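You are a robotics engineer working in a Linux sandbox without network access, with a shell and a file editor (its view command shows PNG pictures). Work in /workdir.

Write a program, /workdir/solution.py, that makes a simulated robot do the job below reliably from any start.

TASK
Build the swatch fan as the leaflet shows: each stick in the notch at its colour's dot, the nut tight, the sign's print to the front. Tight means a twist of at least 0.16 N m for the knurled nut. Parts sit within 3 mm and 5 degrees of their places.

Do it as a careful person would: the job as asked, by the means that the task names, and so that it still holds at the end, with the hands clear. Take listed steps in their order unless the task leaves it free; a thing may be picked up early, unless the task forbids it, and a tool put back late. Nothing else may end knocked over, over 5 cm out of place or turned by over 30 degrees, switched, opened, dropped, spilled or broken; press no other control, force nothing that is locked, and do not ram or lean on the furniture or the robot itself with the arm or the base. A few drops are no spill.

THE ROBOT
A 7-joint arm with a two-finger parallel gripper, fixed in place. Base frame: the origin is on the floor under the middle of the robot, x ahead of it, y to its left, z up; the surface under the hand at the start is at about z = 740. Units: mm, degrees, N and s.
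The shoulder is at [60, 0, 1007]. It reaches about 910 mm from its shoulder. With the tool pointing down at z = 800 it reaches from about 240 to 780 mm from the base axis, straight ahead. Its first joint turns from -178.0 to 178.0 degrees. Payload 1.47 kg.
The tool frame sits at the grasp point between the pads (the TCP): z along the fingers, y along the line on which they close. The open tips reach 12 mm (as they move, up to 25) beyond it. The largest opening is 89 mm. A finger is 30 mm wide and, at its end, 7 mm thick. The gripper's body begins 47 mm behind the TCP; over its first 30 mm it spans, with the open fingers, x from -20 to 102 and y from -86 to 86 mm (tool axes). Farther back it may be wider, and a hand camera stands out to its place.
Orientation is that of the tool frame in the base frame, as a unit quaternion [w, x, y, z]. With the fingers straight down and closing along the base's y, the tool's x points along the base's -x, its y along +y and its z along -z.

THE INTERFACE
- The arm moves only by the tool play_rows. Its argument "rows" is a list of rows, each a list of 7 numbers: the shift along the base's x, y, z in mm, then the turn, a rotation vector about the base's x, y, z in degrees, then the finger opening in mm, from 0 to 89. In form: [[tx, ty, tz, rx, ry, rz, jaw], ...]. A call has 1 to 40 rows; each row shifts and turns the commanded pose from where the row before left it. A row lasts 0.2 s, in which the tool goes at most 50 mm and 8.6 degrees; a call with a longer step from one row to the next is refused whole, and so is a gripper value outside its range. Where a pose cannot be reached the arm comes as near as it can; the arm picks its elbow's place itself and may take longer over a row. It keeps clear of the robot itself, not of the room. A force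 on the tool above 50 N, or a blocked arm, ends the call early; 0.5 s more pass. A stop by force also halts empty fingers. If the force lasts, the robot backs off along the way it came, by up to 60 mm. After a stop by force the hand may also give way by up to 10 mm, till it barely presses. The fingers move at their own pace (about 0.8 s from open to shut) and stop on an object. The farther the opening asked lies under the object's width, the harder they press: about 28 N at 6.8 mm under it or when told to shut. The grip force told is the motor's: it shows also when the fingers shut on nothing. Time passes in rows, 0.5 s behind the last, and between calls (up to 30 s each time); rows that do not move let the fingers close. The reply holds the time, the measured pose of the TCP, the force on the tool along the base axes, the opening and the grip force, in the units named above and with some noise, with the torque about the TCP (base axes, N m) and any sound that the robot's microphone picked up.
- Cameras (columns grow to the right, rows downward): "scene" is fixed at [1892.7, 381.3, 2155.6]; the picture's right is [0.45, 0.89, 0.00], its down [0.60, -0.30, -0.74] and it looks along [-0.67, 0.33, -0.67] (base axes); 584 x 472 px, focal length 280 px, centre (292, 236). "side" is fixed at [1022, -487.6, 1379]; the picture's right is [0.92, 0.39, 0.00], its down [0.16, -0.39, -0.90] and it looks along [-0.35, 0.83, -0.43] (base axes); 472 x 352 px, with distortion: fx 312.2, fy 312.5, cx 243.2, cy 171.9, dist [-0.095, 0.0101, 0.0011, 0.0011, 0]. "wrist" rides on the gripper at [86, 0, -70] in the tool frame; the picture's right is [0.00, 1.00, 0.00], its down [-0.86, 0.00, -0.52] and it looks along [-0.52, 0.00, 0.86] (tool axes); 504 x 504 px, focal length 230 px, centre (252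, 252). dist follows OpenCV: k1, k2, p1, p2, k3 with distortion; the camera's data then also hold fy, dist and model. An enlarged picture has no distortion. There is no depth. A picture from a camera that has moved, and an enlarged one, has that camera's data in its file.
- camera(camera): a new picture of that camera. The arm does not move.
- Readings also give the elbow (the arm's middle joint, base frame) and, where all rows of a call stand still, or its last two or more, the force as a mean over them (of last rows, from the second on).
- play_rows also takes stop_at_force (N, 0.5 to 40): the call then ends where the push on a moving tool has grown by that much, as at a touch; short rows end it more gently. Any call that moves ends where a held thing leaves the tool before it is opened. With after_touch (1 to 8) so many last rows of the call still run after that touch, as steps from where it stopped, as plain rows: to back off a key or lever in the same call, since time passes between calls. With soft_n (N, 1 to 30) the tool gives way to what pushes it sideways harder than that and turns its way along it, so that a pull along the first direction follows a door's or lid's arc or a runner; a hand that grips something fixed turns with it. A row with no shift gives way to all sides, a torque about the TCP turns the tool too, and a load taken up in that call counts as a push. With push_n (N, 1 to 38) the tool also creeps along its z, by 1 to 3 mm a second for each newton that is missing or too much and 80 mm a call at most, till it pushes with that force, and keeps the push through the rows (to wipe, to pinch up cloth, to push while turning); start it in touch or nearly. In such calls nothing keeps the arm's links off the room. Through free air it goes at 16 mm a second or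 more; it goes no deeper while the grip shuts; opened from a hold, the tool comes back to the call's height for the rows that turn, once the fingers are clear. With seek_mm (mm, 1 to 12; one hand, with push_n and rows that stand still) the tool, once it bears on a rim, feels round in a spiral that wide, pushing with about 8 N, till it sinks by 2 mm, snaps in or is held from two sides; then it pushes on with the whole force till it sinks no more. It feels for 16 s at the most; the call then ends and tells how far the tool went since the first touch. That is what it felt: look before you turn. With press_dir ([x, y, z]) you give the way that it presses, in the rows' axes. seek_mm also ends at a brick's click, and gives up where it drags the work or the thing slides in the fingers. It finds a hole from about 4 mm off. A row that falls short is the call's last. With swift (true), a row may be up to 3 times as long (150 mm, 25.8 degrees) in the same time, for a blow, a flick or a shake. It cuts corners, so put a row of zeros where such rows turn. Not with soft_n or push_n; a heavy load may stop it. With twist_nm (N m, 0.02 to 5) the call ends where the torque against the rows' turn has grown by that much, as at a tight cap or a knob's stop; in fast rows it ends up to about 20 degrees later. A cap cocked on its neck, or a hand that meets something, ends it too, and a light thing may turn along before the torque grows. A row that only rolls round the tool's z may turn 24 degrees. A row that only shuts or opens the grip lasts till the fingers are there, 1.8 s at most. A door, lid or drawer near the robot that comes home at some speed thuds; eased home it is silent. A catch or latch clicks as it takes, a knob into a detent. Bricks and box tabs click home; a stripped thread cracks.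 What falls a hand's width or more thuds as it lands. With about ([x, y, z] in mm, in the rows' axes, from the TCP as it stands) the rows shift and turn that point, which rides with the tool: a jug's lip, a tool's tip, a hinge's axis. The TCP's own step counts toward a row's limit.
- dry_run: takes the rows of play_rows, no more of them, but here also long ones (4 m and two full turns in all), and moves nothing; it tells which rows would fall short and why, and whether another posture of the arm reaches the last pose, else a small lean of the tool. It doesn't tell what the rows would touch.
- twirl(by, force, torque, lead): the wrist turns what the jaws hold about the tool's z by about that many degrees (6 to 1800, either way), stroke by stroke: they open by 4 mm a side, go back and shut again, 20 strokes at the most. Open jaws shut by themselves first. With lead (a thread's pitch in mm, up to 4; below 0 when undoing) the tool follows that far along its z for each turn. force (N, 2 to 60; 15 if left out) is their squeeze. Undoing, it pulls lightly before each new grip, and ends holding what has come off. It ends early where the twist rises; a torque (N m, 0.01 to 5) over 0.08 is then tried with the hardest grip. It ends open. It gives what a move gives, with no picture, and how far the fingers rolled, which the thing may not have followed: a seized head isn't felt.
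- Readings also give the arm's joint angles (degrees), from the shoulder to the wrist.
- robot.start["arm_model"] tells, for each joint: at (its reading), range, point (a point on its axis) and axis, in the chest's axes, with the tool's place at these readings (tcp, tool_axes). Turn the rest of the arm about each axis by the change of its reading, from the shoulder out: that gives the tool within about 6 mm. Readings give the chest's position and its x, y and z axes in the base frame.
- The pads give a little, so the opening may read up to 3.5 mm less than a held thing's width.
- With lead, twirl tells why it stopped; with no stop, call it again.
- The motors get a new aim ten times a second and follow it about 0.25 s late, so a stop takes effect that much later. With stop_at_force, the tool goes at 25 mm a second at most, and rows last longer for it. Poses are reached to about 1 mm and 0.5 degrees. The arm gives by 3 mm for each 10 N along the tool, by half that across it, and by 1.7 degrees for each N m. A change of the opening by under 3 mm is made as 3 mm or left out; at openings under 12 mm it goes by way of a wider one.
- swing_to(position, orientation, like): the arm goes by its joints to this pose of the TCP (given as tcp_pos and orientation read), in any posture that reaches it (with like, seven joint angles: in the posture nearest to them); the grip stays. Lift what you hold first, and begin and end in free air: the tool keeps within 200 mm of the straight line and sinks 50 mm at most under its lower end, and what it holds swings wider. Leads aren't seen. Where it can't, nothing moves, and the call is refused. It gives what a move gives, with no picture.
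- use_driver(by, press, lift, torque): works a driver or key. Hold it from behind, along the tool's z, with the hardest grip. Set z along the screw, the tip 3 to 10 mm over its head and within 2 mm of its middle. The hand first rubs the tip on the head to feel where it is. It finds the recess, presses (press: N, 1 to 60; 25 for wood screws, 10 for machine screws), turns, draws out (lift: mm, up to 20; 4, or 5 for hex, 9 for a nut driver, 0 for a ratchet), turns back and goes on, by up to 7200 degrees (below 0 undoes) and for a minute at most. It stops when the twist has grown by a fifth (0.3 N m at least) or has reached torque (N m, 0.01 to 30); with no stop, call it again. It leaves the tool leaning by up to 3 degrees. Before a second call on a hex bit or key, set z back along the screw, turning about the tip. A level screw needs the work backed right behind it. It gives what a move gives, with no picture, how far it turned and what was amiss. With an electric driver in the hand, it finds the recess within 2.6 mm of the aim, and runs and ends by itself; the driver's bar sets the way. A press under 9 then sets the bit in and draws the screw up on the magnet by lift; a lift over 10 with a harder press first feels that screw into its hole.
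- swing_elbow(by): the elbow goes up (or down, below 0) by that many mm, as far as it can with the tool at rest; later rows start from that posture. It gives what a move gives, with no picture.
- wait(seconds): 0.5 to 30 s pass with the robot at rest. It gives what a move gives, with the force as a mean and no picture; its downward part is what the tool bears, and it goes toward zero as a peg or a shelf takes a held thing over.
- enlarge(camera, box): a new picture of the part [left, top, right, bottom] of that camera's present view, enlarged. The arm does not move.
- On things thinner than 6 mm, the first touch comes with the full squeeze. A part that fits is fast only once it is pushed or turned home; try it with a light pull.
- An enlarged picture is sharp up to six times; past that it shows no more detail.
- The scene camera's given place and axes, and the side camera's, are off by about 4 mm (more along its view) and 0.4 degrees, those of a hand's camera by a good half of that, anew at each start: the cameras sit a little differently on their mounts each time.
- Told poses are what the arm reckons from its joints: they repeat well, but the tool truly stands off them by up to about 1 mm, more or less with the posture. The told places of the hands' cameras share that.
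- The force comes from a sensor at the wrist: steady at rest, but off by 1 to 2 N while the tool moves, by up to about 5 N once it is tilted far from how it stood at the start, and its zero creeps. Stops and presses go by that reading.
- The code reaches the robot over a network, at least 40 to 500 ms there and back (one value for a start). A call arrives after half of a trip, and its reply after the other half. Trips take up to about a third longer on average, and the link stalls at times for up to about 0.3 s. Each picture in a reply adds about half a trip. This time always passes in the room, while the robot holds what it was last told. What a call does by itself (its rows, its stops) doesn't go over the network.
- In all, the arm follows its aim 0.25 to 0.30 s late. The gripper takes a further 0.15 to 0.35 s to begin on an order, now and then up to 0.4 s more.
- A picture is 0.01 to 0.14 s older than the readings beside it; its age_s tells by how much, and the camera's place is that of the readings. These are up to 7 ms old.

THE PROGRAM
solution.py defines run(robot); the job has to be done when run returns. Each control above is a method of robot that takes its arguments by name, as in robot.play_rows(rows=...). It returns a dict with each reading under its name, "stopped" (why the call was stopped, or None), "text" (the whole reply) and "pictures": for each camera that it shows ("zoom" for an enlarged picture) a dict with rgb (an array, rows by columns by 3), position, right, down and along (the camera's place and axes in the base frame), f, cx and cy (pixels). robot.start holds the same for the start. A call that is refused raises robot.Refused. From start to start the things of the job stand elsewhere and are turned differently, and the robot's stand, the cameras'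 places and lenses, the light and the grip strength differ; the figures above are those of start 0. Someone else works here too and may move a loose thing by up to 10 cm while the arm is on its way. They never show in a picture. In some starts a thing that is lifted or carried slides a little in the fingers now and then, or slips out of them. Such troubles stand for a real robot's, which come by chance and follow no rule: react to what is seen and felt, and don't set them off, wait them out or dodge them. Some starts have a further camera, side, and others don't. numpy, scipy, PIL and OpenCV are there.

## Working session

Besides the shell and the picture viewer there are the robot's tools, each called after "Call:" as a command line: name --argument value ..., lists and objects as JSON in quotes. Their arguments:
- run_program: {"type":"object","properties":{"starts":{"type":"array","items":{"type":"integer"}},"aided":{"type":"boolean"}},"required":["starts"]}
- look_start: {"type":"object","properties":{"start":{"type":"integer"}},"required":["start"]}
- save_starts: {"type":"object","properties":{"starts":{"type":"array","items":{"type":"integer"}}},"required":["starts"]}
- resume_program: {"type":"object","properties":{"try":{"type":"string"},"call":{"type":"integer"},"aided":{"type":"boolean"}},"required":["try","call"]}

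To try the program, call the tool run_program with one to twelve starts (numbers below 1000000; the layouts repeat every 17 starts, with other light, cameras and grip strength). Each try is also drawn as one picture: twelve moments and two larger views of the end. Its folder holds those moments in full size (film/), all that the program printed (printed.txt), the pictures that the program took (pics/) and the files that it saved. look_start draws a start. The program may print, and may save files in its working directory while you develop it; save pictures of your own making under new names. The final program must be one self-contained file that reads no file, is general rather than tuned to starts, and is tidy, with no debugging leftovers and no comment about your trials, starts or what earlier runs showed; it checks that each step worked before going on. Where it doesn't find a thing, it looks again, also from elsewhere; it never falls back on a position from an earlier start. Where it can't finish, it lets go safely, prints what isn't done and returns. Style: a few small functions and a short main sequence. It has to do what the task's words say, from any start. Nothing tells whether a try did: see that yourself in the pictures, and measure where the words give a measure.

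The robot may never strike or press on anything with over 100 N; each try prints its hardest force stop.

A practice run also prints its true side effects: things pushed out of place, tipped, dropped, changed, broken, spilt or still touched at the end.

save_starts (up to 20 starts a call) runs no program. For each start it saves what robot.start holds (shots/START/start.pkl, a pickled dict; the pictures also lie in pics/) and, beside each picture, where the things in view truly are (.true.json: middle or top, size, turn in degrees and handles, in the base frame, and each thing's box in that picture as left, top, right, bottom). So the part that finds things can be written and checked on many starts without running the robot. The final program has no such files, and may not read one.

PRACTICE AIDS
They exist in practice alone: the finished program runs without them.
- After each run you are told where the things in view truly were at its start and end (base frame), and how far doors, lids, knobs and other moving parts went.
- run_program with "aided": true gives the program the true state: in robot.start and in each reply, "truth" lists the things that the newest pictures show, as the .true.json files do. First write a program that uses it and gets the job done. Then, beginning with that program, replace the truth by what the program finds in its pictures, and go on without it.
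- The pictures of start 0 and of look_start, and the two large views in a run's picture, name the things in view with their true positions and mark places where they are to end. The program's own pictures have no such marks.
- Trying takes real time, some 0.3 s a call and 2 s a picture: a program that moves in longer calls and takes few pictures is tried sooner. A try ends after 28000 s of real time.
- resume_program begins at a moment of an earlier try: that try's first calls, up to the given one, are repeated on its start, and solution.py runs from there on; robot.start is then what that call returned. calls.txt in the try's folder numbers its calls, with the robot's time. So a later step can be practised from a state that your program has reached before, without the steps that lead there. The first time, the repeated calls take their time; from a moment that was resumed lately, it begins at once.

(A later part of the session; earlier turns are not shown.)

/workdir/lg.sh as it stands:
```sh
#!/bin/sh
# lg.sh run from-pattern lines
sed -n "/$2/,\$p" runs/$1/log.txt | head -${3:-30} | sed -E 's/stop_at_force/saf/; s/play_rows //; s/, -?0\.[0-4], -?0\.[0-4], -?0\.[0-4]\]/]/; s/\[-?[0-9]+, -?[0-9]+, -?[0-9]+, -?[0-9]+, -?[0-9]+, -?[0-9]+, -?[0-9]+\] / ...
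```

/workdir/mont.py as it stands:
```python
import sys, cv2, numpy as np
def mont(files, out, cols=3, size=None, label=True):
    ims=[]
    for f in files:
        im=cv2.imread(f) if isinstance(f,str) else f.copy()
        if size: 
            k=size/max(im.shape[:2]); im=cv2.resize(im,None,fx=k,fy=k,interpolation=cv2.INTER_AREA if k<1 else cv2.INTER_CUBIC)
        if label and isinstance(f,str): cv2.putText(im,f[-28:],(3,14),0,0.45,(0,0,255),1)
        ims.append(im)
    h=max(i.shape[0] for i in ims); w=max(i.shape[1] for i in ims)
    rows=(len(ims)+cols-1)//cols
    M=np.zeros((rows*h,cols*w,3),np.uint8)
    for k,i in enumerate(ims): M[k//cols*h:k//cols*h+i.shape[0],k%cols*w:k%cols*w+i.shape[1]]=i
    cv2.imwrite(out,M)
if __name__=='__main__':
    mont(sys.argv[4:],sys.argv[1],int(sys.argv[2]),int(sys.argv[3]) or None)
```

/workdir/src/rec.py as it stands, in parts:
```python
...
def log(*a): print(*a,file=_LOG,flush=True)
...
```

Call:
run_program --starts '[34,36,37,38,41,43,44,46,47,49]'

```text
start 34: the program ran to its end; ended at 1004 s after 448 calls; force stops 0; side effects: none; picture: runs/016_start34/film.png
truly, at the start (base frame, mm): swatch fan stand middle [490.0, 317.0, 787.0], turned -49.0 degrees; white swatch stick middle [663.0, 169.0, 760.0], turned -38.0 degrees; beige swatch stick middle [271.0, 579.0, 760.0], turned -45.0 degrees; yellow swatch stick middle [769.0, 86.0, 760.0], turned -38.0 degrees; orange swatch stick middle [335.0, 516.0, 760.0], turned -45.0 degrees; red swatch stick middle [734.0, 114.0, 760.0], turned -38.0 degrees; pink swatch stick middle [207.0, 642.0, 760.0], turned -45.0 degrees; purple swatch stick middle [367.0, 484.0, 760.0], turned -45.0 degrees; blue swatch stick middle [805.0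, 59.0, 760.0], turned -38.0 degrees; teal swatch stick middle [239.0, 611.0, 760.0], turned -45.0 degrees; green swatch stick middle [627.0, 197.0, 760.0], turned -38.0 degrees; brown swatch stick middle [303.0, 547.0, 760.0], turned -45.0 degrees; black swatch stick middle [698.0, 142.0, 760.0], turned -38.0 degrees; cover disc middle [210.0, 485.0, 759.0], turned -45.0 degrees; shade sign middle [680.0, 17.0, 765.0], turned -38.0 degrees; knurled nut middle [590.0, 88.0, 755.0], turned -38.0 degrees
truly, at the end (base frame, mm): swatch fan stand middle [490.0, 316.0, 787.0], turned -49.0 degrees; spacer collar middle [479.0, 307.0, 760.0], turned 6.0 degrees; white swatch stick middle [446.0, 362.0, 769.0], turned 31.0 degrees; beige swatch stick middle [461.0, 368.0, 773.0], turned 16.0 degrees; yellow swatch stick middle [477.0, 371.0, 777.0], turned 2.0 degrees; orange swatch stick middle [492.0, 369.0, 781.0], turned -13.0 degrees; red swatch stick middle [508.0, 364.0, 786.0], turned -27.0 degrees; pink swatch stick middle [521.0, 355.0, 790.0], turned -42.0 degrees; purple swatch stick middle [533.0, 342.0, 794.0], turned -56.0 degrees; blue swatch stick middle [539.0, 328.0, 798.0], turned -71.0 degrees; teal swatch stick middle [542.0, 313.0, 802.0], turned -86.0 degrees; green swatch stick middle [542.0, 296.0, 806.0], turned -100.0 degrees; brown swatch stick middle [537.0, 281.0, 810.0], turned -115.0 degrees; black swatch stick middle [528.0, 268.0, 814.0], turned -129.0 degrees; cover disc middle [479.0, 308.0, 816.0], turned -149.0 degrees; shade sign middle [434.0, 268.0, 771.0], turned -49.0 degrees
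The swatch fan is built.

start 36: the program ran to its end; ended at 1078 s after 921 calls; force stops 0; side effects: none; picture: runs/016_start36/film.png
truly, at the start (base frame, mm): swatch fan stand middle [498.0, 363.0, 787.0], turned 58.0 degrees; white swatch stick middle [647.0, 210.0, 760.0], turned -32.0 degrees; yellow swatch stick middle [761.0, 138.0, 760.0], turned -32.0 degrees; orange swatch stick middle [349.0, 537.0, 760.0], turned -48.0 degrees; red swatch stick middle [723.0, 162.0, 760.0], turned -32.0 degrees; purple swatch stick middle [379.0, 504.0, 760.0], turned -48.0 degrees; blue swatch stick middle [800.0, 114.0, 760.0], turned -32.0 degrees; green swatch stick middle [609.0, 234.0, 760.0], turned -32.0 degrees; black swatch stick middle [685.0, 186.0, 760.0], turned -32.0 degrees; cover disc middle [222.0, 514.0, 759.0], turned -48.0 degrees; steel washer middle [276.0, 455.0, 761.0], turned -48.0 degrees; shade sign middle [680.0, 60.0, 765.0], turned -32.0 degrees; knurled nut middle [583.0, 121.0, 755.0], turned -32.0 degrees; right swatch fan board middle [690.0, 151.0, 750.0], turned -32.0 degrees
truly, at the end (base frame, mm): swatch fan stand middle [498.0, 363.0, 787.0], turned 58.0 degrees; spacer collar middle [162.0, 490.0, 746.0], turned -49.0 degrees; white swatch stick middle [647.0, 210.0, 760.0], turned -32.0 degrees; yellow swatch stick middle [761.0, 138.0, 760.0], turned -32.0 degrees; orange swatch stick middle [349.0, 537.0, 760.0], turned -48.0 degrees; red swatch stick middle [723.0, 162.0, 760.0], turned -32.0 degrees; purple swatch stick middle [379.0, 504.0, 760.0], turned -48.0 degrees; blue swatch stick middle [800.0, 114.0, 760.0], turned -32.0 degrees; green swatch stick middle [609.0, 234.0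, 760.0], turned -32.0 degrees; black swatch stick middle [685.0, 186.0, 760.0], turned -32.0 degrees; cover disc middle [222.0, 514.0, 759.0], turned -48.0 degrees; steel washer middle [276.0, 455.0, 761.0], turned -48.0 degrees; shade sign middle [680.0, 60.0, 765.0], turned -32.0 degrees; knurled nut middle [583.0, 121.0, 755.0], turned -32.0 degrees; left swatch fan board middle [283.0, 569.0, 752.0], turned -48.0 degrees
Trouble with the stand: the stand is not to be found
Trouble with the stand: the stand is not to be found
Trouble with the stand: the stand is not to be found
Trouble with the stand: the stand is not to be found
Trouble with the stand: the stand is not to be found
Trouble with the stand: the stand is not to be found
Not done: the stand, the collar, the white stick, the beige stick, the yellow stick, the orange stick, the red stick, the pink stick, the purple stick, the blue stick, the teal stick, the green stick, the brown stick, the black stick, the cover disc, the washer, the nut, tightening the nut, the sign

start 37: the program ran to its end; ended at 122 s after 54 calls; force stops 0; side effects: none; picture: runs/016_start37/film.png
truly, at the start (base frame, mm): swatch fan stand middle [429.0, 327.0, 787.0], turned -50.0 degrees; white swatch stick middle [620.0, 190.0, 760.0], turned -49.0 degrees; beige swatch stick middle [228.0, 554.0, 760.0], turned -44.0 degrees; yellow swatch stick middle [709.0, 89.0, 760.0], turned -49.0 degrees; orange swatch stick middle [292.0, 491.0, 760.0], turned -44.0 degrees; red swatch stick middle [679.0, 123.0, 760.0], turned -49.0 degrees; pink swatch stick middle [163.0, 617.0, 760.0], turned -44.0 degrees; purple swatch stick middle [325.0, 460.0, 760.0], turned -44.0 degrees; blue swatch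 stick middle [739.0, 55.0, 760.0], turned -49.0 degrees; teal swatch stick middle [195.0, 585.0, 760.0], turned -44.0 degrees; green swatch stick middle [590.0, 224.0, 760.0], turned -49.0 degrees; brown swatch stick middle [260.0, 523.0, 760.0], turned -44.0 degrees; black swatch stick middle [650.0, 156.0, 760.0], turned -49.0 degrees; cover disc middle [168.0, 460.0, 759.0], turned -44.0 degrees; steel washer middle [225.0, 404.0, 761.0], turned -44.0 degrees; shade sign middle [609.0, 37.0, 765.0], turned -49.0 degrees
truly, at the end (base frame, mm): swatch fan stand middle [429.0, 327.0, 787.0], turned -50.0 degrees; white swatch stick middle [620.0, 190.0, 760.0], turned -49.0 degrees; beige swatch stick middle [228.0, 554.0, 760.0], turned -44.0 degrees; yellow swatch stick middle [709.0, 89.0, 760.0], turned -49.0 degrees; orange swatch stick middle [292.0, 491.0, 760.0], turned -44.0 degrees; red swatch stick middle [679.0, 123.0, 760.0], turned -49.0 degrees; pink swatch stick middle [163.0, 617.0, 760.0], turned -44.0 degrees; purple swatch stick middle [325.0, 460.0, 760.0], turned -44.0 degrees; blue swatch stick middle [739.0, 55.0, 760.0], turned -49.0 degrees; teal swatch stick middle [195.0, 585.0, 760.0], turned -44.0 degrees; green swatch stick middle [590.0, 224.0, 760.0], turned -49.0 degrees; brown swatch stick middle [260.0, 523.0, 760.0], turned -44.0 degrees; black swatch stick middle [650.0, 156.0, 760.0], turned -49.0 degrees; cover disc middle [168.0, 460.0, 759.0], turned -44.0 degrees; shade sign middle [609.0, 37.0, 765.0], turned -49.0 degrees; knurled nut middle [513.0, 118.0, 755.0], turned -46.0 degrees
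Trouble with the collar: the arm did not get there
Trouble with the collar: the arm did not get there
Trouble with the collar: the arm did not get there
Trouble with the collar: the arm did not get there
Trouble with the collar: the arm did not get there
Trouble with the collar: the arm did not get there
Not done: the collar, the white stick, the beige stick, the yellow stick, the orange stick, the red stick, the pink stick, the purple stick, the blue stick, the teal stick, the green stick, the brown stick, the black stick, the cover disc, the washer, the nut, tightening the nut, the sign

start 38: the program ran to its end; ended at 1037 s after 432 calls; force stops 0; side effects: none; picture: runs/016_start38/film.png
truly, at the start (base frame, mm): swatch fan stand middle [449.0, 24.0, 787.0], turned -87.0 degrees; white swatch stick middle [544.0, -209.0, 760.0], turned -95.0 degrees; beige swatch stick middle [512.0, 373.0, 760.0], turned -89.0 degrees; yellow swatch stick middle [532.0, -343.0, 760.0], turned -95.0 degrees; orange swatch stick middle [514.0, 283.0, 760.0], turned -89.0 degrees; red swatch stick middle [536.0, -298.0, 760.0], turned -95.0 degrees; pink swatch stick middle [510.0, 463.0, 760.0], turned -89.0 degrees; purple swatch stick middle [514.0, 238.0, 760.0], turned -89.0 degrees; blue swatch stick middle [528.0, -388.0, 760.0], turned -95.0 degrees; teal swatch stick middle [511.0, 418.0, 760.0], turned -89.0 degrees; green swatch stick middle [548.0, -164.0, 760.0], turned -95.0 degrees; brown swatch stick middle [513.0, 328.0, 760.0], turned -89.0 degrees; black swatch stick middle [540.0, -254.0, 760.0], turned -95.0 degrees; shade sign middle [426.0, -306.0, 765.0], turned -95.0 degrees; knurled nut middle [436.0, -192.0, 755.0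], turned -95.0 degrees; right swatch fan board middle [511.0, -274.0, 750.0], turned -95.0 degrees
truly, at the end (base frame, mm): swatch fan stand middle [448.0, 24.0, 787.0], turned -87.0 degrees; spacer collar middle [434.0, 24.0, 760.0], turned 62.0 degrees; white swatch stick middle [442.0, 86.0, 769.0], turned -7.0 degrees; beige swatch stick middle [457.0, 82.0, 773.0], turned -21.0 degrees; yellow swatch stick middle [471.0, 74.0, 777.0], turned -36.0 degrees; orange swatch stick middle [483.0, 63.0, 781.0], turned -51.0 degrees; red swatch stick middle [491.0, 50.0, 785.0], turned -65.0 degrees; pink swatch stick middle [496.0, 35.0, 790.0], turned -80.0 degrees; purple swatch stick middle [497.0, 19.0, 794.0], turned -95.0 degrees; blue swatch stick middle [493.0, 3.0, 798.0], turned -109.0 degrees; teal swatch stick middle [486.0, -12.0, 802.0], turned -124.0 degrees; green swatch stick middle [477.0, -23.0, 806.0], turned -138.0 degrees; brown swatch stick middle [464.0, -32.0, 810.0], turned -153.0 degrees; black swatch stick middle [448.0, -38.0, 814.0], turned -167.0 degrees; cover disc middle [434.0, 23.0, 816.0], turned -167.0 degrees; shade sign middle [374.0, 20.0, 771.0], turned -87.0 degrees
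The swatch fan is built.

start 41: the program ran to its end; ended at 975 s after 472 calls; force stops 0; side effects: none; picture: runs/016_start41/film.png
truly, at the start (base frame, mm): swatch fan stand middle [475.0, -28.0, 787.0], turned -13.0 degrees; spacer collar middle [348.0, 207.0, 751.0], turned 23.0 degrees; white swatch stick middle [492.0, -262.0, 760.0], turned -94.0 degrees; beige swatch stick middle [492.0, 286.0, 760.0], turned -86.0 degrees; yellow swatch stick middle [484.0, -396.0, 760.0], turned -94.0 degrees; orange swatch stick middle [498.0, 196.0, 760.0], turned -86.0 degrees; red swatch stick middle [486.0, -352.0, 760.0], turned -94.0 degrees; pink swatch stick middle [487.0, 376.0, 760.0], turned -86.0 degrees; purple swatch stick middle [500.0, 151.0, 760.0], turned -86.0 degrees; blue swatch stick middle [481.0, -441.0, 760.0], turned -94.0 degrees; teal swatch stick middle [489.0, 331.0, 760.0], turned -86.0 degrees; green swatch stick middle [495.0, -217.0, 760.0], turned -94.0 degrees; brown swatch stick middle [495.0, 241.0, 760.0], turned -86.0 degrees; black swatch stick middle [489.0, -307.0, 760.0], turned -94.0 degrees; cover disc middle [384.0, 257.0, 759.0], turned -86.0 degrees; steel washer middle [389.0, 177.0, 761.0], turned -86.0 degrees
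truly, at the end (base frame, mm): swatch fan stand middle [474.0, -28.0, 787.0], turned -13.0 degrees; spacer collar middle [471.0, -42.0, 760.0], turned -65.0 degrees; white swatch stick middle [412.0, -18.0, 769.0], turned 67.0 degrees; beige swatch stick middle [421.0, -4.0, 773.0], turned 53.0 degrees; yellow swatch stick middle [432.0, 8.0, 777.0], turned 38.0 degrees; orange swatch stick middle [445.0, 16.0, 781.0], turned 24.0 degrees; red swatch stick middle [461.0, 21.0, 786.0], turned 9.0 degrees; pink swatch stick middle [477.0, 21.0, 790.0], turned -5.0 degrees; purple swatch stick middle [492.0, 18.0, 794.0], turned -20.0 degrees; blue swatch stick middle [507.0, 11.0, 798.0], turned -35.0 degrees; teal swatch stick middle [519.0, 0.0, 802.0], turned -49.0 degrees; green swatch stick middle [528.0, -13.0, 806.0], turned -64.0 degrees; brown swatch stick middle [533.0, -29.0, 810.0], turned -78.0 degrees; black swatch stick middle [534.0, -44.0, 814.0], turned -93.0 degrees; cover disc middle [471.0, -42.0, 816.0], turned 171.0 degrees; steel washer middle [471.0, -42.0, 819.0], turned 170.0 degrees
The swatch fan is built.

start 43: the program ran to its end; ended at 1037 s after 440 calls; force stops 0; side effects: none; picture: runs/016_start43/film.png
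truly, at the start (base frame, mm): swatch fan stand middle [448.0, -110.0, 787.0], turned -94.0 degrees; spacer collar middle [402.0, 294.0, 754.0], turned -73.0 degrees; white swatch stick middle [503.0, -342.0, 760.0], turned -93.0 degrees; beige swatch stick middle [531.0, 217.0, 760.0], turned -93.0 degrees; yellow swatch stick middle [495.0, -477.0, 760.0], turned -93.0 degrees; orange swatch stick middle [527.0, 127.0, 760.0], turned -93.0 degrees; red swatch stick middle [498.0, -432.0, 760.0], turned -93.0 degrees; pink swatch stick middle [535.0, 307.0, 760.0], turned -93.0 degrees; purple swatch stick middle [525.0, 82.0, 760.0], turned -93.0 degrees; blue swatch stick middle [492.0, -522.0, 760.0], turned -93.0 degrees; teal swatch stick middle [533.0, 262.0, 760.0], turned -93.0 degrees; green swatch stick middle [506.0, -297.0, 760.0], turned -93.0 degrees; brown swatch stick middle [529.0, 172.0, 760.0], turned -93.0 degrees; black swatch stick middle [501.0, -387.0, 760.0], turned -93.0 degrees; cover disc middle [420.0, 199.0, 759.0], turned -93.0 degrees; steel washer middle [417.0, 120.0, 761.0], turned -93.0 degrees
truly, at the end (base frame, mm): swatch fan stand middle [447.0, -109.0, 787.0], turned -95.0 degrees; spacer collar middle [434.0, -108.0, 760.0], turned 129.0 degrees; white swatch stick middle [449.0, -46.0, 769.0], turned -15.0 degrees; beige swatch stick middle [465.0, -52.0, 773.0], turned -29.0 degrees; yellow swatch stick middle [477.0, -62.0, 777.0], turned -44.0 degrees; orange swatch stick middle [487.0, -74.0, 781.0], turned -58.0 degrees; red swatch stick middle [494.0, -89.0, 785.0], turned -73.0 degrees; pink swatch stick middle [497.0, -106.0, 790.0], turned -87.0 degrees; purple swatch stick middle [495.0, -121.0, 794.0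], turned -102.0 degrees; blue swatch stick middle [490.0, -136.0, 798.0], turned -117.0 degrees; teal swatch stick middle [481.0, -149.0, 802.0], turned -131.0 degrees; green swatch stick middle [469.0, -160.0, 806.0], turned -146.0 degrees; brown swatch stick middle [455.0, -168.0, 810.0], turned -160.0 degrees; black swatch stick middle [439.0, -171.0, 814.0], turned -175.0 degrees; cover disc middle [433.0, -108.0, 816.0], turned 145.0 degrees; steel washer middle [433.0, -108.0, 819.0], turned 149.0 degrees
The swatch fan is built.

start 44: the program ran to its end; ended at 1116 s after 427 calls; force stops 0; side effects: none; picture: runs/016_start44/film.png
truly, at the start (base frame, mm): swatch fan stand middle [354.0, 324.0, 787.0], turned 70.0 degrees; white swatch stick middle [565.0, 212.0, 760.0], turned -40.0 degrees; beige swatch stick middle [202.0, 630.0, 760.0], turned -45.0 degrees; yellow swatch stick middle [669.0, 126.0, 760.0], turned -40.0 degrees; orange swatch stick middle [266.0, 567.0, 760.0], turned -45.0 degrees; red swatch stick middle [634.0, 154.0, 760.0], turned -40.0 degrees; pink swatch stick middle [138.0, 694.0, 760.0], turned -45.0 degrees; purple swatch stick middle [298.0, 535.0, 760.0], turned -45.0 degrees; blue swatch stick middle [703.0, 97.0, 760.0], turned -40.0 degrees; teal swatch stick middle [170.0, 662.0, 760.0], turned -45.0 degrees; green swatch stick middle [531.0, 241.0, 760.0], turned -40.0 degrees; brown swatch stick middle [234.0, 599.0, 760.0], turned -45.0 degrees; black swatch stick middle [600.0, 183.0, 760.0], turned -40.0 degrees; cover disc middle [141.0, 537.0, 759.0], turned -45.0 degrees; shade sign middle [578.0, 59.0, 765.0], turned -40.0 degrees; knurled nut middle [489.0, 133.0, 755.0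], turned -40.0 degrees
truly, at the end (base frame, mm): swatch fan stand middle [354.0, 324.0, 787.0], turned 70.0 degrees; spacer collar middle [367.0, 319.0, 760.0], turned -93.0 degrees; white swatch stick middle [335.0, 265.0, 769.0], turned 150.0 degrees; beige swatch stick middle [323.0, 273.0, 773.0], turned 135.0 degrees; yellow swatch stick middle [312.0, 286.0, 777.0], turned 121.0 degrees; orange swatch stick middle [306.0, 301.0, 781.0], turned 106.0 degrees; red swatch stick middle [304.0, 316.0, 785.0], turned 92.0 degrees; pink swatch stick middle [306.0, 332.0, 790.0], turned 77.0 degrees; purple swatch stick middle [311.0, 348.0, 794.0], turned 63.0 degrees; blue swatch stick middle [320.0, 361.0, 798.0], turned 48.0 degrees; teal swatch stick middle [332.0, 371.0, 802.0], turned 33.0 degrees; green swatch stick middle [347.0, 378.0, 806.0], turned 19.0 degrees; brown swatch stick middle [362.0, 382.0, 810.0], turned 4.0 degrees; black swatch stick middle [378.0, 380.0, 814.0], turned -10.0 degrees; cover disc middle [367.0, 318.0, 816.0], turned 93.0 degrees; shade sign middle [423.0, 297.0, 771.0], turned 70.0 degrees
The swatch fan is built.

start 46: the program ran to its end; ended at 249 s after 131 calls; force stops 0; side effects: none; picture: runs/016_start46/film.png
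truly, at the start (base frame, mm): swatch fan stand middle [370.0, 400.0, 787.0], turned -51.0 degrees; spacer collar middle [52.0, 599.0, 746.0], turned 74.0 degrees; white swatch stick middle [540.0, 257.0, 760.0], turned -42.0 degrees; beige swatch stick middle [192.0, 710.0, 760.0], turned -46.0 degrees; yellow swatch stick middle [641.0, 167.0, 760.0], turned -42.0 degrees; orange swatch stick middle [254.0, 644.0, 760.0], turned -46.0 degrees; red swatch stick middle [607.0, 197.0, 760.0], turned -42.0 degrees; pink swatch stick middle [130.0, 775.0, 760.0], turned -46.0 degrees; purple swatch stick middle [285.0, 612.0, 760.0], turned -46.0 degrees; blue swatch stick middle [674.0, 137.0, 760.0], turned -42.0 degrees; teal swatch stick middle [161.0, 742.0, 760.0], turned -46.0 degrees; green swatch stick middle [506.0, 287.0, 760.0], turned -42.0 degrees; brown swatch stick middle [223.0, 677.0, 760.0], turned -46.0 degrees; black swatch stick middle [573.0, 227.0, 760.0], turned -42.0 degrees; cover disc middle [128.0, 618.0, 759.0], turned -46.0 degrees; shade sign middle [547.0, 104.0, 765.0], turned -42.0 degrees
truly, at the end (base frame, mm): swatch fan stand middle [370.0, 400.0, 787.0], turned -51.0 degrees; spacer collar middle [359.0, 391.0, 760.0], turned 67.0 degrees; white swatch stick middle [394.0, 388.0, 757.0], turned 5.0 degrees; beige swatch stick middle [192.0, 710.0, 760.0], turned -46.0 degrees; yellow swatch stick middle [641.0, 167.0, 760.0], turned -42.0 degrees; orange swatch stick middle [254.0, 644.0, 760.0], turned -46.0 degrees; red swatch stick middle [607.0, 197.0, 760.0], turned -42.0 degrees; pink swatch stick middle [130.0, 775.0, 760.0], turned -46.0 degrees; purple swatch stick middle [285.0, 612.0, 760.0], turned -46.0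 degrees; blue swatch stick middle [674.0, 137.0, 760.0], turned -42.0 degrees; teal swatch stick middle [161.0, 742.0, 760.0], turned -46.0 degrees; green swatch stick middle [506.0, 287.0, 760.0], turned -42.0 degrees; brown swatch stick middle [223.0, 677.0, 760.0], turned -46.0 degrees; black swatch stick middle [573.0, 227.0, 760.0], turned -42.0 degrees; cover disc middle [128.0, 618.0, 759.0], turned -46.0 degrees; shade sign middle [547.0, 104.0, 765.0], turned -42.0 degrees
Trouble with the white stick: the held thing left the tool; the commanded pose is now the measured one
Trouble with the white stick: something is in the fingers' way
Trouble with the white stick: something is in the fingers' way
Trouble with the white stick: something is in the fingers' way
Trouble with the white stick: something is in the fingers' way
Trouble with the white stick: something is in the fingers' way
Not done: the white stick, the beige stick, the yellow stick, the orange stick, the red stick, the pink stick, the purple stick, the blue stick, the teal stick, the green stick, the brown stick, the black stick, the cover disc, the washer, the nut, tightening the nut, the sign

start 47: the program ran to its end; ended at 173 s after 113 calls; force stops 0; side effects: none; picture: runs/016_start47/film.png
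truly, at the start (base frame, mm): swatch fan stand middle [507.0, -88.0, 787.0], turned -170.0 degrees; spacer collar middle [359.0, 236.0, 754.0], turned -143.0 degrees; white swatch stick middle [492.0, -357.0, 760.0], turned -86.0 degrees; beige swatch stick middle [485.0, 194.0, 760.0], turned -90.0 degrees; yellow swatch stick middle [500.0, -492.0, 760.0], turned -86.0 degrees; orange swatch stick middle [485.0, 104.0, 760.0], turned -90.0 degrees; red swatch stick middle [497.0, -447.0, 760.0], turned -86.0 degrees; pink swatch stick middle [484.0, 284.0, 760.0], turned -90.0 degrees; purple swatch stick middle [485.0, 59.0, 760.0], turned -90.0 degrees; blue swatch stick middle [503.0, -537.0, 760.0], turned -86.0 degrees; teal swatch stick middle [484.0, 239.0, 760.0], turned -90.0 degrees; green swatch stick middle [489.0, -312.0, 760.0], turned -86.0 degrees; brown swatch stick middle [485.0, 149.0, 760.0], turned -90.0 degrees; black swatch stick middle [495.0, -402.0, 760.0], turned -86.0 degrees; cover disc middle [375.0, 171.0, 759.0], turned -90.0 degrees; steel washer middle [376.0, 91.0, 761.0], turned -90.0 degrees
truly, at the end (base frame, mm): swatch fan stand middle [458.0, -149.0, 787.0], turned -173.0 degrees; white swatch stick middle [492.0, -357.0, 760.0], turned -86.0 degrees; beige swatch stick middle [485.0, 194.0, 760.0], turned -90.0 degrees; yellow swatch stick middle [500.0, -492.0, 760.0], turned -86.0 degrees; orange swatch stick middle [485.0, 104.0, 760.0], turned -90.0 degrees; red swatch stick middle [497.0, -447.0, 760.0], turned -86.0 degrees; pink swatch stick middle [484.0, 284.0, 760.0], turned -90.0 degrees; purple swatch stick middle [485.0, 59.0, 760.0], turned -90.0 degrees; blue swatch stick middle [503.0, -537.0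, 760.0], turned -86.0 degrees; teal swatch stick middle [484.0, 239.0, 760.0], turned -90.0 degrees; green swatch stick middle [489.0, -312.0, 760.0], turned -86.0 degrees; brown swatch stick middle [485.0, 149.0, 760.0], turned -90.0 degrees; black swatch stick middle [495.0, -402.0, 760.0], turned -86.0 degrees; cover disc middle [375.0, 171.0, 759.0], turned -90.0 degrees; shade sign middle [389.0, -471.0, 765.0], turned -86.0 degrees; knurled nut middle [367.0, -370.0, 755.0], turned -151.0 degrees
Trouble with the stand: it is no longer where it was seen
Trouble with the stand: the views of it do not agree
Trouble with the stand: the views of it do not agree
Trouble with the stand: the views of it do not agree
Trouble with the stand: the views of it do not agree
Trouble with the stand: the views of it do not agree
Not done: the stand, the collar, the white stick, the beige stick, the yellow stick, the orange stick, the red stick, the pink stick, the purple stick, the blue stick, the teal stick, the green stick, the brown stick, the black stick, the cover disc, the washer, the nut, tightening the nut, the sign

start 49: the program ran to its end; ended at 1102 s after 514 calls; force stops 0; side effects: none; picture: runs/016_start49/film.png
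truly, at the start (base frame, mm): swatch fan stand middle [499.0, 258.0, 787.0], turned -150.0 degrees; white swatch stick middle [664.0, 86.0, 760.0], turned -38.0 degrees; beige swatch stick middle [300.0, 509.0, 760.0], turned -41.0 degrees; yellow swatch stick middle [771.0, 3.0, 760.0], turned -38.0 degrees; orange swatch stick middle [368.0, 450.0, 760.0], turned -41.0 degrees; red swatch stick middle [735.0, 31.0, 760.0], turned -38.0 degrees; pink swatch stick middle [232.0, 568.0, 760.0], turned -41.0 degrees; purple swatch stick middle [402.0, 420.0, 760.0], turned -41.0 degrees; blue swatch stick middle [807.0, -24.0, 760.0], turned -38.0 degrees; teal swatch stick middle [266.0, 538.0, 760.0], turned -41.0 degrees; green swatch stick middle [628.0, 113.0, 760.0], turned -38.0 degrees; brown swatch stick middle [334.0, 479.0, 760.0], turned -41.0 degrees; black swatch stick middle [700.0, 58.0, 760.0], turned -38.0 degrees; cover disc middle [245.0, 411.0, 759.0], turned -41.0 degrees; shade sign middle [682.0, -67.0, 765.0], turned -38.0 degrees; knurled nut middle [591.0, 3.0, 755.0], turned -38.0 degrees
truly, at the end (base frame, mm): swatch fan stand middle [498.0, 258.0, 787.0], turned -150.0 degrees; spacer collar middle [490.0, 270.0, 760.0], turned 179.0 degrees; white swatch stick middle [551.0, 293.0, 769.0], turned -70.0 degrees; beige swatch stick middle [555.0, 277.0, 773.0], turned -84.0 degrees; yellow swatch stick middle [553.0, 261.0, 777.0], turned -99.0 degrees; orange swatch stick middle [549.0, 246.0, 781.0], turned -113.0 degrees; red swatch stick middle [541.0, 232.0, 785.0], turned -128.0 degrees; pink swatch stick middle [530.0, 221.0, 790.0], turned -142.0 degrees; purple swatch stick middle [516.0, 212.0, 794.0], turned -157.0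 degrees; blue swatch stick middle [501.0, 208.0, 798.0], turned -171.0 degrees; teal swatch stick middle [485.0, 208.0, 802.0], turned 174.0 degrees; green swatch stick middle [469.0, 212.0, 806.0], turned 160.0 degrees; brown swatch stick middle [455.0, 218.0, 810.0], turned 145.0 degrees; black swatch stick middle [443.0, 229.0, 814.0], turned 131.0 degrees; cover disc middle [491.0, 271.0, 816.0], turned 7.0 degrees; shade sign middle [460.0, 322.0, 771.0], turned -149.0 degrees
Trouble with the nut: the fingers missed it
The swatch fan is built.
```

```bash
cd /workdir; echo 36; grep -v '^#' runs/016_start36/log.txt | head -12 | cut -c1-200; echo 37; ./lg.sh 016_start37 '== the collar' 16 260; grep -n 'swing_to' runs/016_start37/log.txt | tail -3 | cut -c1-300; echo 47; grep -v '^#' runs/016_start47/log.txt | head -14 | cut -c1-200; echo 46; ./lg.sh 016_start46 '== the white' 50 220
```

```text
36
== the stand
stand 0.7441878679670292 [0.45 0.45 0.44]
stand 0.8670315944421134 [0.45 0.41 0.4 ]
stand 0.87522908611606 [0.45 0.44 0.42]
TROUBLE the stand the stand is not to be found
TROUBLE the stand the stand is not to be found
TROUBLE the stand the stand is not to be found
TROUBLE the stand the stand is not to be found
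TROUBLE the stand the stand is not to be found
TROUBLE the stand the stand is not to be found
37
== the collar
guess 0.59 [-89.46 210.73 752.66] 84 True
#39 105.6s swing_to {} [163.0, 263.3, 874.5] F [-0.3, -0.3, -0.3] w 0.0 20.6 
#40 swing_to {'position': [-92.37365246866389, 205.52093202230935, 874.6999999999999], 'like': [126.56314886767028, -37.75631578043385, 0.005182348786557914, 165.67586644851733, -0.0002674059016425605, 52.09108186446398, 65.79789458705608], 'orientation': [3.0
#41 108.4s {(9, [-255.4, -57.8, 0.2, -0.2, 0.3, -44.1], 0.0)} [-26.2, 220.4, 874.5] F [-0.1, -0.3, -0.3] w 0.0 20.8 out of reach, approached as far as the arm can: row 7 (row 7: the arm would meet the robot's body; short by 10.0 mm and 2.0 degrees)
TROUBLE the collar the arm did not get there
#42 109.5s {(1, [0.0, 0.0, 20.2], 0.0)} [-25.8, 221.0, 895.3] F [-0.5, -0.5, -0.3] w 0.0 21.0 
guess 0.59 [-89.46 210.73 752.66] 84 True
#43 swing_to {'position': [-92.37365246866389, 205.52093202230935, 874.6999999999999], 'like': [126.56314886767028, -37.75631578043385, 0.005182348786557914, 165.67586644851733, -0.0002674059016425605, 52.09108186446398, 65.79789458705608], 'orientation': [3.0
#44 111.3s {(3, [-66.6, -15.5, -20.6, -0.0, -0.2, -11.6], 0.0)} [-25.9, 220.9, 895.0] F [-0.2, -0.6, -0.6] w 0.0 20.7 out of reach, approached as far as the arm can: row 1 (row 1: the arm would meet the robot's body; short by 24.0 mm and 4.0 degrees)
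TROUBLE the collar the arm did not get there
guess 0.59 [-89.46 210.73 752.66] 84 True
#45 swing_to {'position': [-92.37365246866389, 205.52093202230935, 874.6999999999999], 'like': [126.56314886767028, -37.75631578043385, 0.005182348786557914, 165.67586644851733, -0.0002674059016425605, 52.09108186446398, 65.79789458705608], 'orientation': [3.0
#46 113.1s {(3, [-66.5, -15.4, -20.3, 0.0, -0.3, -11.6], 0.0)} [-25.9, 220.9, 895.0] F [-0.4, -0.5, -0.2] w 0.0 20.8 out of reach, approached as far as the arm can: row 1 (row 1: the arm would meet the robot's body; short by 24.0 mm and 4.0 degrees)
TROUBLE the collar the arm did not get there
guess 0.59 [-89.46 210.73 752.66] 84 True
60:#47 swing_to {'position': [-92.37365246866389, 205.52093202230935, 874.6999999999999], 'like': [126.56314886767028, -37.75631578043385, 0.005182348786557914, 165.67586644851733, -0.0002674059016425605, 52.09108186446398, 65.79789458705608], 'orientation': [3.097982513826234e-17, 0.862569295503307
64:#49 swing_to {'position': [-92.37365246866389, 205.52093202230935, 874.6999999999999], 'like': [126.56314886767028, -37.75631578043385, 0.005182348786557914, 165.67586644851733, -0.0002674059016425605, 52.09108186446398, 65.79789458705608], 'orientation': [3.097982513826234e-17, 0.862569295503307
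68:#51 swing_to {'position': [-92.37365246866389, 205.52093202230935, 874.6999999999999], 'like': [126.56314886767028, -37.75631578043385, 0.005182348786557914, 165.67586644851733, -0.0002674059016425605, 52.09108186446398, 65.79789458705608], 'orientation': [3.097982513826234e-17, 0.862569295503307
47
== the stand
stand 0.8708220233420297 [0.81 0.51 0.5 ]
TROUBLE the stand it is no longer where it was seen
stand 0.8699164100049424 [0.8  0.52 0.51]
calib 0.4919201080956068 [ 455.84 -135.3   751.66] 172.20063269584293 [-1.81 -1.91 -1.89  0.02  0.18  0.11]
TROUBLE the stand the views of it do not agree
stand 0.8699164100049424 [0.82 0.52 0.51]
calib 0.47604071349721266 [ 455.89 -135.34  751.35] 172.24596917031195 [-1.4  -2.02 -1.88  0.02  0.07  0.05]
TROUBLE the stand the views of it do not agree
stand 0.8699164100049424 [0.79 0.54 0.52]
calib 0.47028109435597093 [ 455.95 -135.23  751.65] 172.21200215332757 [-1.   -1.95 -1.72  0.02 -0.   -0.01]
TROUBLE the stand the views of it do not agree
stand 0.8699164100049424 [0.8  0.52 0.51]
calib 0.48766873948492606 [ 455.79 -135.16  751.4 ] 172.22110216311384 [-1.95 -2.25 -1.39 -0.01  0.2   0.12]
46
== the white stick
guess 0.91 [498.17 208.94 760.02] 0 True
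#63 119.9s swing_to {} [533.2, 247.8, 875.7] F [0.4, 0.1, 0.6] w 28.9 0.2 
#64 121.3s {(2, [0.0, 0.0, 0.0], 22.0)} [533.1, 247.8, 875.7] F [0.3, 0.2, 0.4] w 21.8 0.1 
#65 pic
sight stick 0 [540.03 256.02 760.06] [(0.95, array([497.32, 209.41, 762.68]), 48.4, 1), (0.51, array([582.4 , 305.25, 759.4 ]), -131.6, 1)]
#66 126.0s {(16, [-1.1, 0.8, -75.7], 22.0), 'saf': 5} [531.3, 247.6, 799.8] F [0.1, -0.4, 0.5] w 21.8 0.1 
#67 129.3s {(13, [0.7, 1.0, -19.3], 22.0), 'saf': 3} [532.2, 249.5, 780.2] F [0.2, -0.2, 0.3] w 21.8 0.0 
#68 130.7s {(2, [0.0, 0.0, 0.0], 2.0)} [532.3, 249.6, 780.4] F [0.0, -0.2, 0.5] w 9.9 21.4 
#69 132.2s {(4, [0.0, 0.0, 16.0], 2.0)} [531.9, 249.2, 796.4] F [0.5, -0.2, -0.1] w 9.9 21.7 
#70 133.4s {(3, [-0.1, 0.6, 78.8], 2.0)} [532.0, 249.1, 875.4] F [0.1, 0.0, 0.2] w 9.9 21.9 
#71 135.0s swing_to {} [372.1, 415.2, 874.4] F [-2.4, 1.2, 0.4] w 1.4 0.1 stopped: the held thing left the tool; the commanded pose is now the measured one
TROUBLE the white stick the held thing left the tool; the commanded pose is now the measured one
#72 135.9s {(1, [0.0, 0.0, 20.8], 2.0)} [375.4, 411.9, 895.1] F [0.5, -0.1, 0.1] w 1.4 0.2 
#73 136.7s {(1, [0.0, 0.0, 19.9], 2.0)} [375.5, 412.1, 914.6] F [0.2, 0.1, 0.6] w 1.4 0.1 
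#74 138.3s {(2, [0.0, 0.0, 0.0], 0.0)} [375.7, 412.2, 915.0] F [0.5, -0.1, 0.5] w 0.0 23.0 
#75 141.6s swing_to {} [322.2, 359.8, 990.0] F [0.5, -0.2, 0.3] w 0.0 22.3 
#76 pic
guess 0.93 [399.56 323.98 754.  ] 0 True
#77 144.1s swing_to {} [395.9, 375.8, 874.8] F [0.1, -0.8, 0.7] w 0.0 22.7 
#78 145.5s {(2, [0.0, 0.0, 0.0], 22.0)} [395.8, 375.8, 875.0] F [0.2, -0.4, 0.3] w 22.1 0.1 
#79 pic
sight stick 0 [394.37 386.76 753.75] [(0.91, array([399.23, 323.92, 756.74]), 94.6, 0)]
#80 150.3s swing_to {} [395.7, 375.5, 875.1] F [0.5, -0.1, 0.2] w 22.1 0.1 
#81 154.1s {(16, [-0.7, 0.2, -79.5], 22.0), 'saf': 5} [395.1, 375.5, 795.0] F [0.3, -0.2, 0.6] w 22.1 0.0 
#82 156.2s {(12, [-0.1, 0.2, -18.9], 22.0), 'saf': 3} [395.4, 375.9, 787.7] F [0.0, -0.1, 0.6] w 22.1 0.1 stopped in row 7: touch
#83 157.3s {(8, [-0.4, -0.2, -11.6], 22.0), 'saf': 3} [395.5, 376.1, 787.6] F [0.1, -0.3, 0.7] w 22.1 0.0 stopped in row 2: touch
TROUBLE the white stick something is in the fingers' way
#84 158.8s {(4, [0.0, 0.0, 107.6], 22.0)} [394.7, 375.3, 894.7] F [0.7, -0.1, -0.2] w 22.1 0.0 
#85 159.6s {(1, [0.0, 0.0, 20.3], 22.0)} [394.5, 375.3, 915.3] F [-0.1, 0.1, 0.3] w 22.1 0.1 
#86 161.0s {(2, [0.0, 0.0, 0.0], 0.0)} [395.2, 376.1, 915.7] F [0.3, 0.0, 0.3] w 0.0 22.1 
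#87 164.5s swing_to {} [341.4, 268.1, 989.9] F [0.5, -0.3, 0.2] w 0.0 22.8 
#88 pic
guess 0.95 [398.9  325.38 754.24] 0 True
#89 168.7s swing_to {} [394.7, 377.2, 874.9] F [0.4, -0.9, 0.1] w 0.0 22.6 
#90 170.1s {(2, [0.0, 0.0, 0.0], 22.0)} [394.6, 377.1, 874.9] F [0.4, -0.3, 0.5] w 22.1 0.1 
#91 pic
sight stick 0 [393.71 388.16 754.66] [(0.93, array([398.59, 324.97, 757.21]), 94.7, 0)]
#92 174.4s {(16, [-0.3, -0.3, -78.3], 22.0), 'saf': 5} [394.5, 377.3, 796.8] F [0.4, -0.1, 0.3] w 22.1 0.0 
#93 176.7s {(13, [-0.2, -0.5, -19.7], 22.0), 'saf': 3} [394.6, 377.4, 787.6] F [0.4, -0.4, 0.4] w 22.1 0.0 stopped in row 8: touch
#94 177.8s {(7, [-0.3, -0.6, -10.5], 22.0), 'saf': 3} [394.7, 377.6, 787.6] F [0.3, -0.4, 0.5] w 22.1 0.0 stopped in row 2: touch
TROUBLE the white stick something is in the fingers' way
#95 179.2s {(4, [0.0, 0.0, 107.6], 22.0)} [394.8, 376.8, 895.1] F [0.3, -0.3, 0.1] w 22.1 0.0 
#96 180.1s {(1, [0.0, 0.0, 19.9], 22.0)} [394.0, 377.3, 915.0] F [0.5, -0.1, 0.3] w 22.1 0.1 
#97 181.5s {(2, [0.0, 0.0, 0.0], 0.0)} [394.8, 376.8, 915.5] F [0.5, 0.0, 0.4] w 0.0 22.7 
#98 185.0s swing_to {} [340.5, 269.8, 989.5] F [0.6, -0.1, 0.1] w 0.0 22.8 
#99 pic
guess 0.96 [399.15 325.22 754.57] 0 True
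#100 189.2s swing_to {} [394.3, 377.2, 874.8] F [0.0, -0.4, 0.8] w 0.0 23.0 
#101 190.6s {(2, [0.0, 0.0, 0.0], 22.0)} [394.4, 377.2, 875.2] F [0.4, -0.2, 0.4] w 22.1 0.0 
```

```bash
cd /workdir && python stats.py runs/016_start{34,38,41,43,44,49} | grep -v -E '^[a-z]+ +g\.[0-9]+ s\.[89][0-9]* h\.[6-9][0-9]* S\.[0-9]+ e-[4-7]\.[0-9] d-?[01]\.[0-9] ok\.[6-9][0-9]*$'
```

```text
----- runs/016_start34
stand   c.68 c.69
collar  g.77 s.88 h.84 S.63 e-5.6 d3.2 ok.73
beige   g.86 s.88 h.8[-0.0, -0.2, 1.9, 0.0, 1.4, -0.1] S.62 e-7.0 d0.4 ok.88
blue    g.64 s.88 g.3 s.95 h.81[-0.3, 0.0, 1.4, 0.0, 2.3, -0.4] S.48 e-5.2 d0.8 ok.86
brown   g.7 s.89 h.91[-0.2, 0.2, 2.2, -0.0, 3.2, 0.4] S.43 e-6.0 d0.0 ok.83
black   g.69 s.79 h.91 S.37 e-5.6 d0.6 ok.74
cover d g.96 s.9 h.77 S.39 e-5.5 d0.1 ok.72
washer  g.81 s.8 h.94 S.4 e2.0 h.94 S.41 e-5.8 d0.0 ok.64
tighten ok.96 ok.93
sign    g.96 s.41 g.95 s.93 S.32 S.32 h.69 e2.8 ok.88
----- runs/016_start38
stand   c.73 c.72
collar  g.86 s.88 h.9 S.67 e-5.1 d2.0 ok.75
yellow  g.95 s.95 h.87[0.5, -0.2, 2.4, 0.0, 3.7, -0.5] S.61 e-5.5 d0.2 ok.94
teal    g.85 s.89 h.86 S.52 e-3.4 h.86 S.48 e-6.1 d-0.1 ok.78
cover d g.98 s.88 h.85 S.37 e-5.7 d-0.1 ok.75
washer  g.92 s.81 h.96[0.5, 0.3, -2.6, 0.0, -0.2, 0.0] S.4 e-6.3 d0.1 ok.64
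tighten ok.95 ok.95
sign    g.9 s.88 S.33 S.32 h.62 e2.1 ok.9
----- runs/016_start41
stand   c.73 c.73
collar  g.89 s.92 g.3 s.84 h.82 S.74 e-5.7 d3.2 ok.67
cover d g.91 s.92 h.77 S.43 e-0.7 h.75 S.42 e-5.9 d-0.2 ok.76
washer  g.81 s.84 h.93 S.5 e-6.6 d0.7 ok.36
tighten ok.96 ok.96
sign    g.91 s.82 S.34 S.36 h.7 e8.5 S.36 h.7 e7.8 S.36 h.7 e9.0 S.35 h.68 e0.6 ok.88[-1.5, -0.4, -1.4, 0.1, 0.5, 0.0]
----- runs/016_start43
stand   c.75 c.75
collar  g.92 s.83 h.92 S.59 e-6.0 d2.3 ok.71
blue    g.78 s.95 h.87[-0.2, 0.0, 1.7, -0.0, 2.7, 0.4] S.53 e-0.9 h.85 S.54 e-6.1 d0.5 ok.94
brown   g.8 s.94 h.9[0.1, -0.4, 1.8, -0.0, 3.3, 0.5] S.45 e-5.1 d0.5 ok.77
cover d g.93 s.91 h.86 S.39 e-6.1 d0.3 ok.74
washer  g.76 s.87 h.86 S.44 e-5.7 d-0.6 ok.42
tighten ok.97 ok.97
sign    g.73 s.92 S.3 S.38 h.72 e7.6 S.35 h.73 e1.4 ok.94
----- runs/016_start44
stand   c.74 c.74
collar  g.84 s.85 h.81 S.67 e-5.7 d2.1 ok.81
orange  g.95 s.94 h.78[-0.0, -1.0, 1.3, -0.0, 2.1, 0.4] S.6 e-5.6 d0.8 ok.79
blue    g.82 s.94 h.71[-0.6, -1.7, 0.1, 0.0, -0.2, -0.2] S.51 e-6.1 d2.4 ok.94
black   g.78 s.93 h.86[-0.2, -0.3, 1.4, 0.0, 2.1, -0.3] S.4 e-5.9 d0.3 ok.91
cover d g.96 s.9 h.88 S.39 e-5.5 d-0.5 ok.74
washer  g.92 s.83 h.82 S.45 e-5.8 d0.6 ok.52
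tighten ok.93 ok.98
sign    g.97 s.4 g.97 s.82 S.35 S.36 h.72 e0.1 ok.9
----- runs/016_start49
stand   c.70 c.70
collar  g.78 s.83 h.82 S.67 e-6.0 d2.8 ok.68
beige   g.85 s.91 h.82[-0.8, 1.5, 0.4, -0.0, -0.4, 0.3] S.65 e-5.7 d0.5 ok.94
pink    g.92 s.91 h.86 S.56 e-0.7 h.87 S.53 e-6.1 d-0.4 ok.95
blue    g.64 s.93 g.3 s.93 h.87 S.47 e-5.4 d-0.1 ok.91
teal    g.83 s.92 h.83 S.46 e-0.2 h.86 S.45 e-6.0 d0.3 ok.82
green   g.79 s.94 h.77 S.43 e-0.5 h.77 S.42 e-6.5 d0.1 ok.85
cover d g.91 s.89 h.57 S.38 e0.5 h.57 S.39 e-6.0 d0.3 ok.66
washer  g.87 s.81 h.69[1.3, 0.2, -1.7, 0.0, -0.6, -0.0] S.39 e-1.5 h.62 S.44 e-1.2 h.67 S.42 e-5.4 d-0.0 ok.61
nut     g.88 s.84 !the fingers missed it! g.84 s.81 h.87 S.41 e-5.6 d-0.1 ok.92
tighten ok.92 ok.94
sign    g.92 s.46 g.87 s.86 S.35 S.3 h.69 e8.8 S.33 h.68 e8.8 S.33 h.68 e1.0 ok.67[0.6, -0.1, -1.7, -0.2, -0.4, 0.5]
```

```bash
cd /workdir && python - <<'E'
from mont import mont
import re
L=open('runs/016_start36/log.txt').read().split('\n')
ns=[int(L[i-1].split()[0][1:]) for i,l in enumerate(L) if l.startswith('stand')]
print(ns); print([l[:150] for l in L if l.startswith(f'#{ns[0]-1} ')])
L=open('runs/016_start47/log.txt').read().split('\n')
print('\n'.join(l[:120] for l in L[24:50]))
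mont([f'runs/016_start36/p{n:04d}_zoom.png' for n in ns[:2]]+['runs/016_start46/p0076_zoom.png','runs/016_start46/p0079_zoom.png','runs/016_start37/p0000_scene.png','runs/016_start36/p0000_scene.png'],'v/a.png',3,600)
E
```

```text
[29, 34, 39]
['#28 37.3s/56 swing_to {} [503.5, 355.4, 945.6] [39, 20, 0, 94, 0, 65, 0] F [0.5, 0.3, -0.3] w 0.0 22.5 ']
#24 enlarge {'box': [0, 0, 302, 302]}
#25 enlarge {'box': [201, 0, 503, 302]}
#26 33.9s/66 swing_to {} [318.3, 174.3, 992.6] [34, -31, 0, 141, 0, 71, 0] F [0.2, 0.1, 0.0] w 0.0 19.4 
#27 35.5s/68 swing_to {} [501.9, -75.5, 945.4] [-7, -2, -2, 123, 0, 59, 0] F [-0.1, 0.0, 0.2] w 0.0 19.3 
#28 enlarge {'box': [118, 22, 389, 293]}
stand 0.8708220233420297 [0.81 0.51 0.5 ]
#29 40.6s/73 swing_to {} [501.8, -75.0, 925.4] [-9, -1, 0, 125, 0, 55, 135] F [0.0, 0.1, 0.2] w 0.0 19.3 
#30 enlarge {'box': [155, 84, 350, 279]}
#31 44.0s/77 swing_to {} [500.7, -75.4, 889.7] [-8, 1, 0, 128, 0, 49, 44] F [-0.1, -0.1, 0.1] w 0.0 19.9 
#32 enlarge {'box': [139, 77, 362, 300]}
#33 47.4s/82 swing_to {} [501.3, -75.5, 925.0] [-8, -1, -1, 126, 0, 55, -44] F [0.0, 0.0, -0.2] w 0.0 19.2 
#34 enlarge {'box': [154, 85, 349, 280]}
#35 50.8s/88 swing_to {} [501.3, -75.0, 890.3] [-8, 1, -1, 128, 0, 49, -134] F [0.0, 0.1, 0.3] w 0.0 19.2 
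#36 enlarge {'box': [141, 77, 364, 300]}
TROUBLE the stand it is no longer where it was seen
#37 52.3s/91 play_rows {'rows': (1, [0.0, 0.0, 4.9, 0.0, 0.0, 0.0], 0.0)} [500.9, -74.9, 895.7] [-8, 0, -1, 128, 0, 50, 
#38 53.1s/92 play_rows {'rows': (1, [0.0, 0.0, 19.3, 0.0, 0.0, 0.0], 0.0)} [500.8, -74.9, 914.5] [-8, 0, -1, 126, 0, 53,
#39 54.1s/93 play_rows {'rows': (2, [0.0, 0.0, 0.0, 0.0, 0.0, 0.0], 0.0)} [501.2, -75.0, 914.5] [-8, 0, -1, 126, 0, 54, 
#40 57.6s/97 swing_to {} [422.1, -61.6, 989.7] [-9, -28, 0, 142, 0, 55, 0] F [-0.2, 0.0, 0.1] w 0.0 19.5 
#41 enlarge {'box': [100, 0, 405, 305]}
#42 59.9s/102 swing_to {} [453.7, -135.7, 944.7] [-14, -8, -4, 130, 0, 58, 0] F [0.0, 0.2, 0.1] w 0.0 19.5 
#43 enlarge {'box': [117, 22, 389, 294]}
stand 0.8699164100049424 [0.8  0.52 0.51]
#44 64.2s/108 swing_to {} [452.4, -135.2, 925.0] [-22, -7, 3, 132, 0, 55, 134] F [0.1, 0.0, 0.1] w 0.0 19.6 
#45 enlarge {'box': [154, 85, 349, 280]}
#46 67.6s/115 swing_to {} [452.9, -135.4, 890.3] [-17, -4, -1, 135, 0, 49, 45] F [0.1, 0.1, 0.1] w 0.0 19.7 
```

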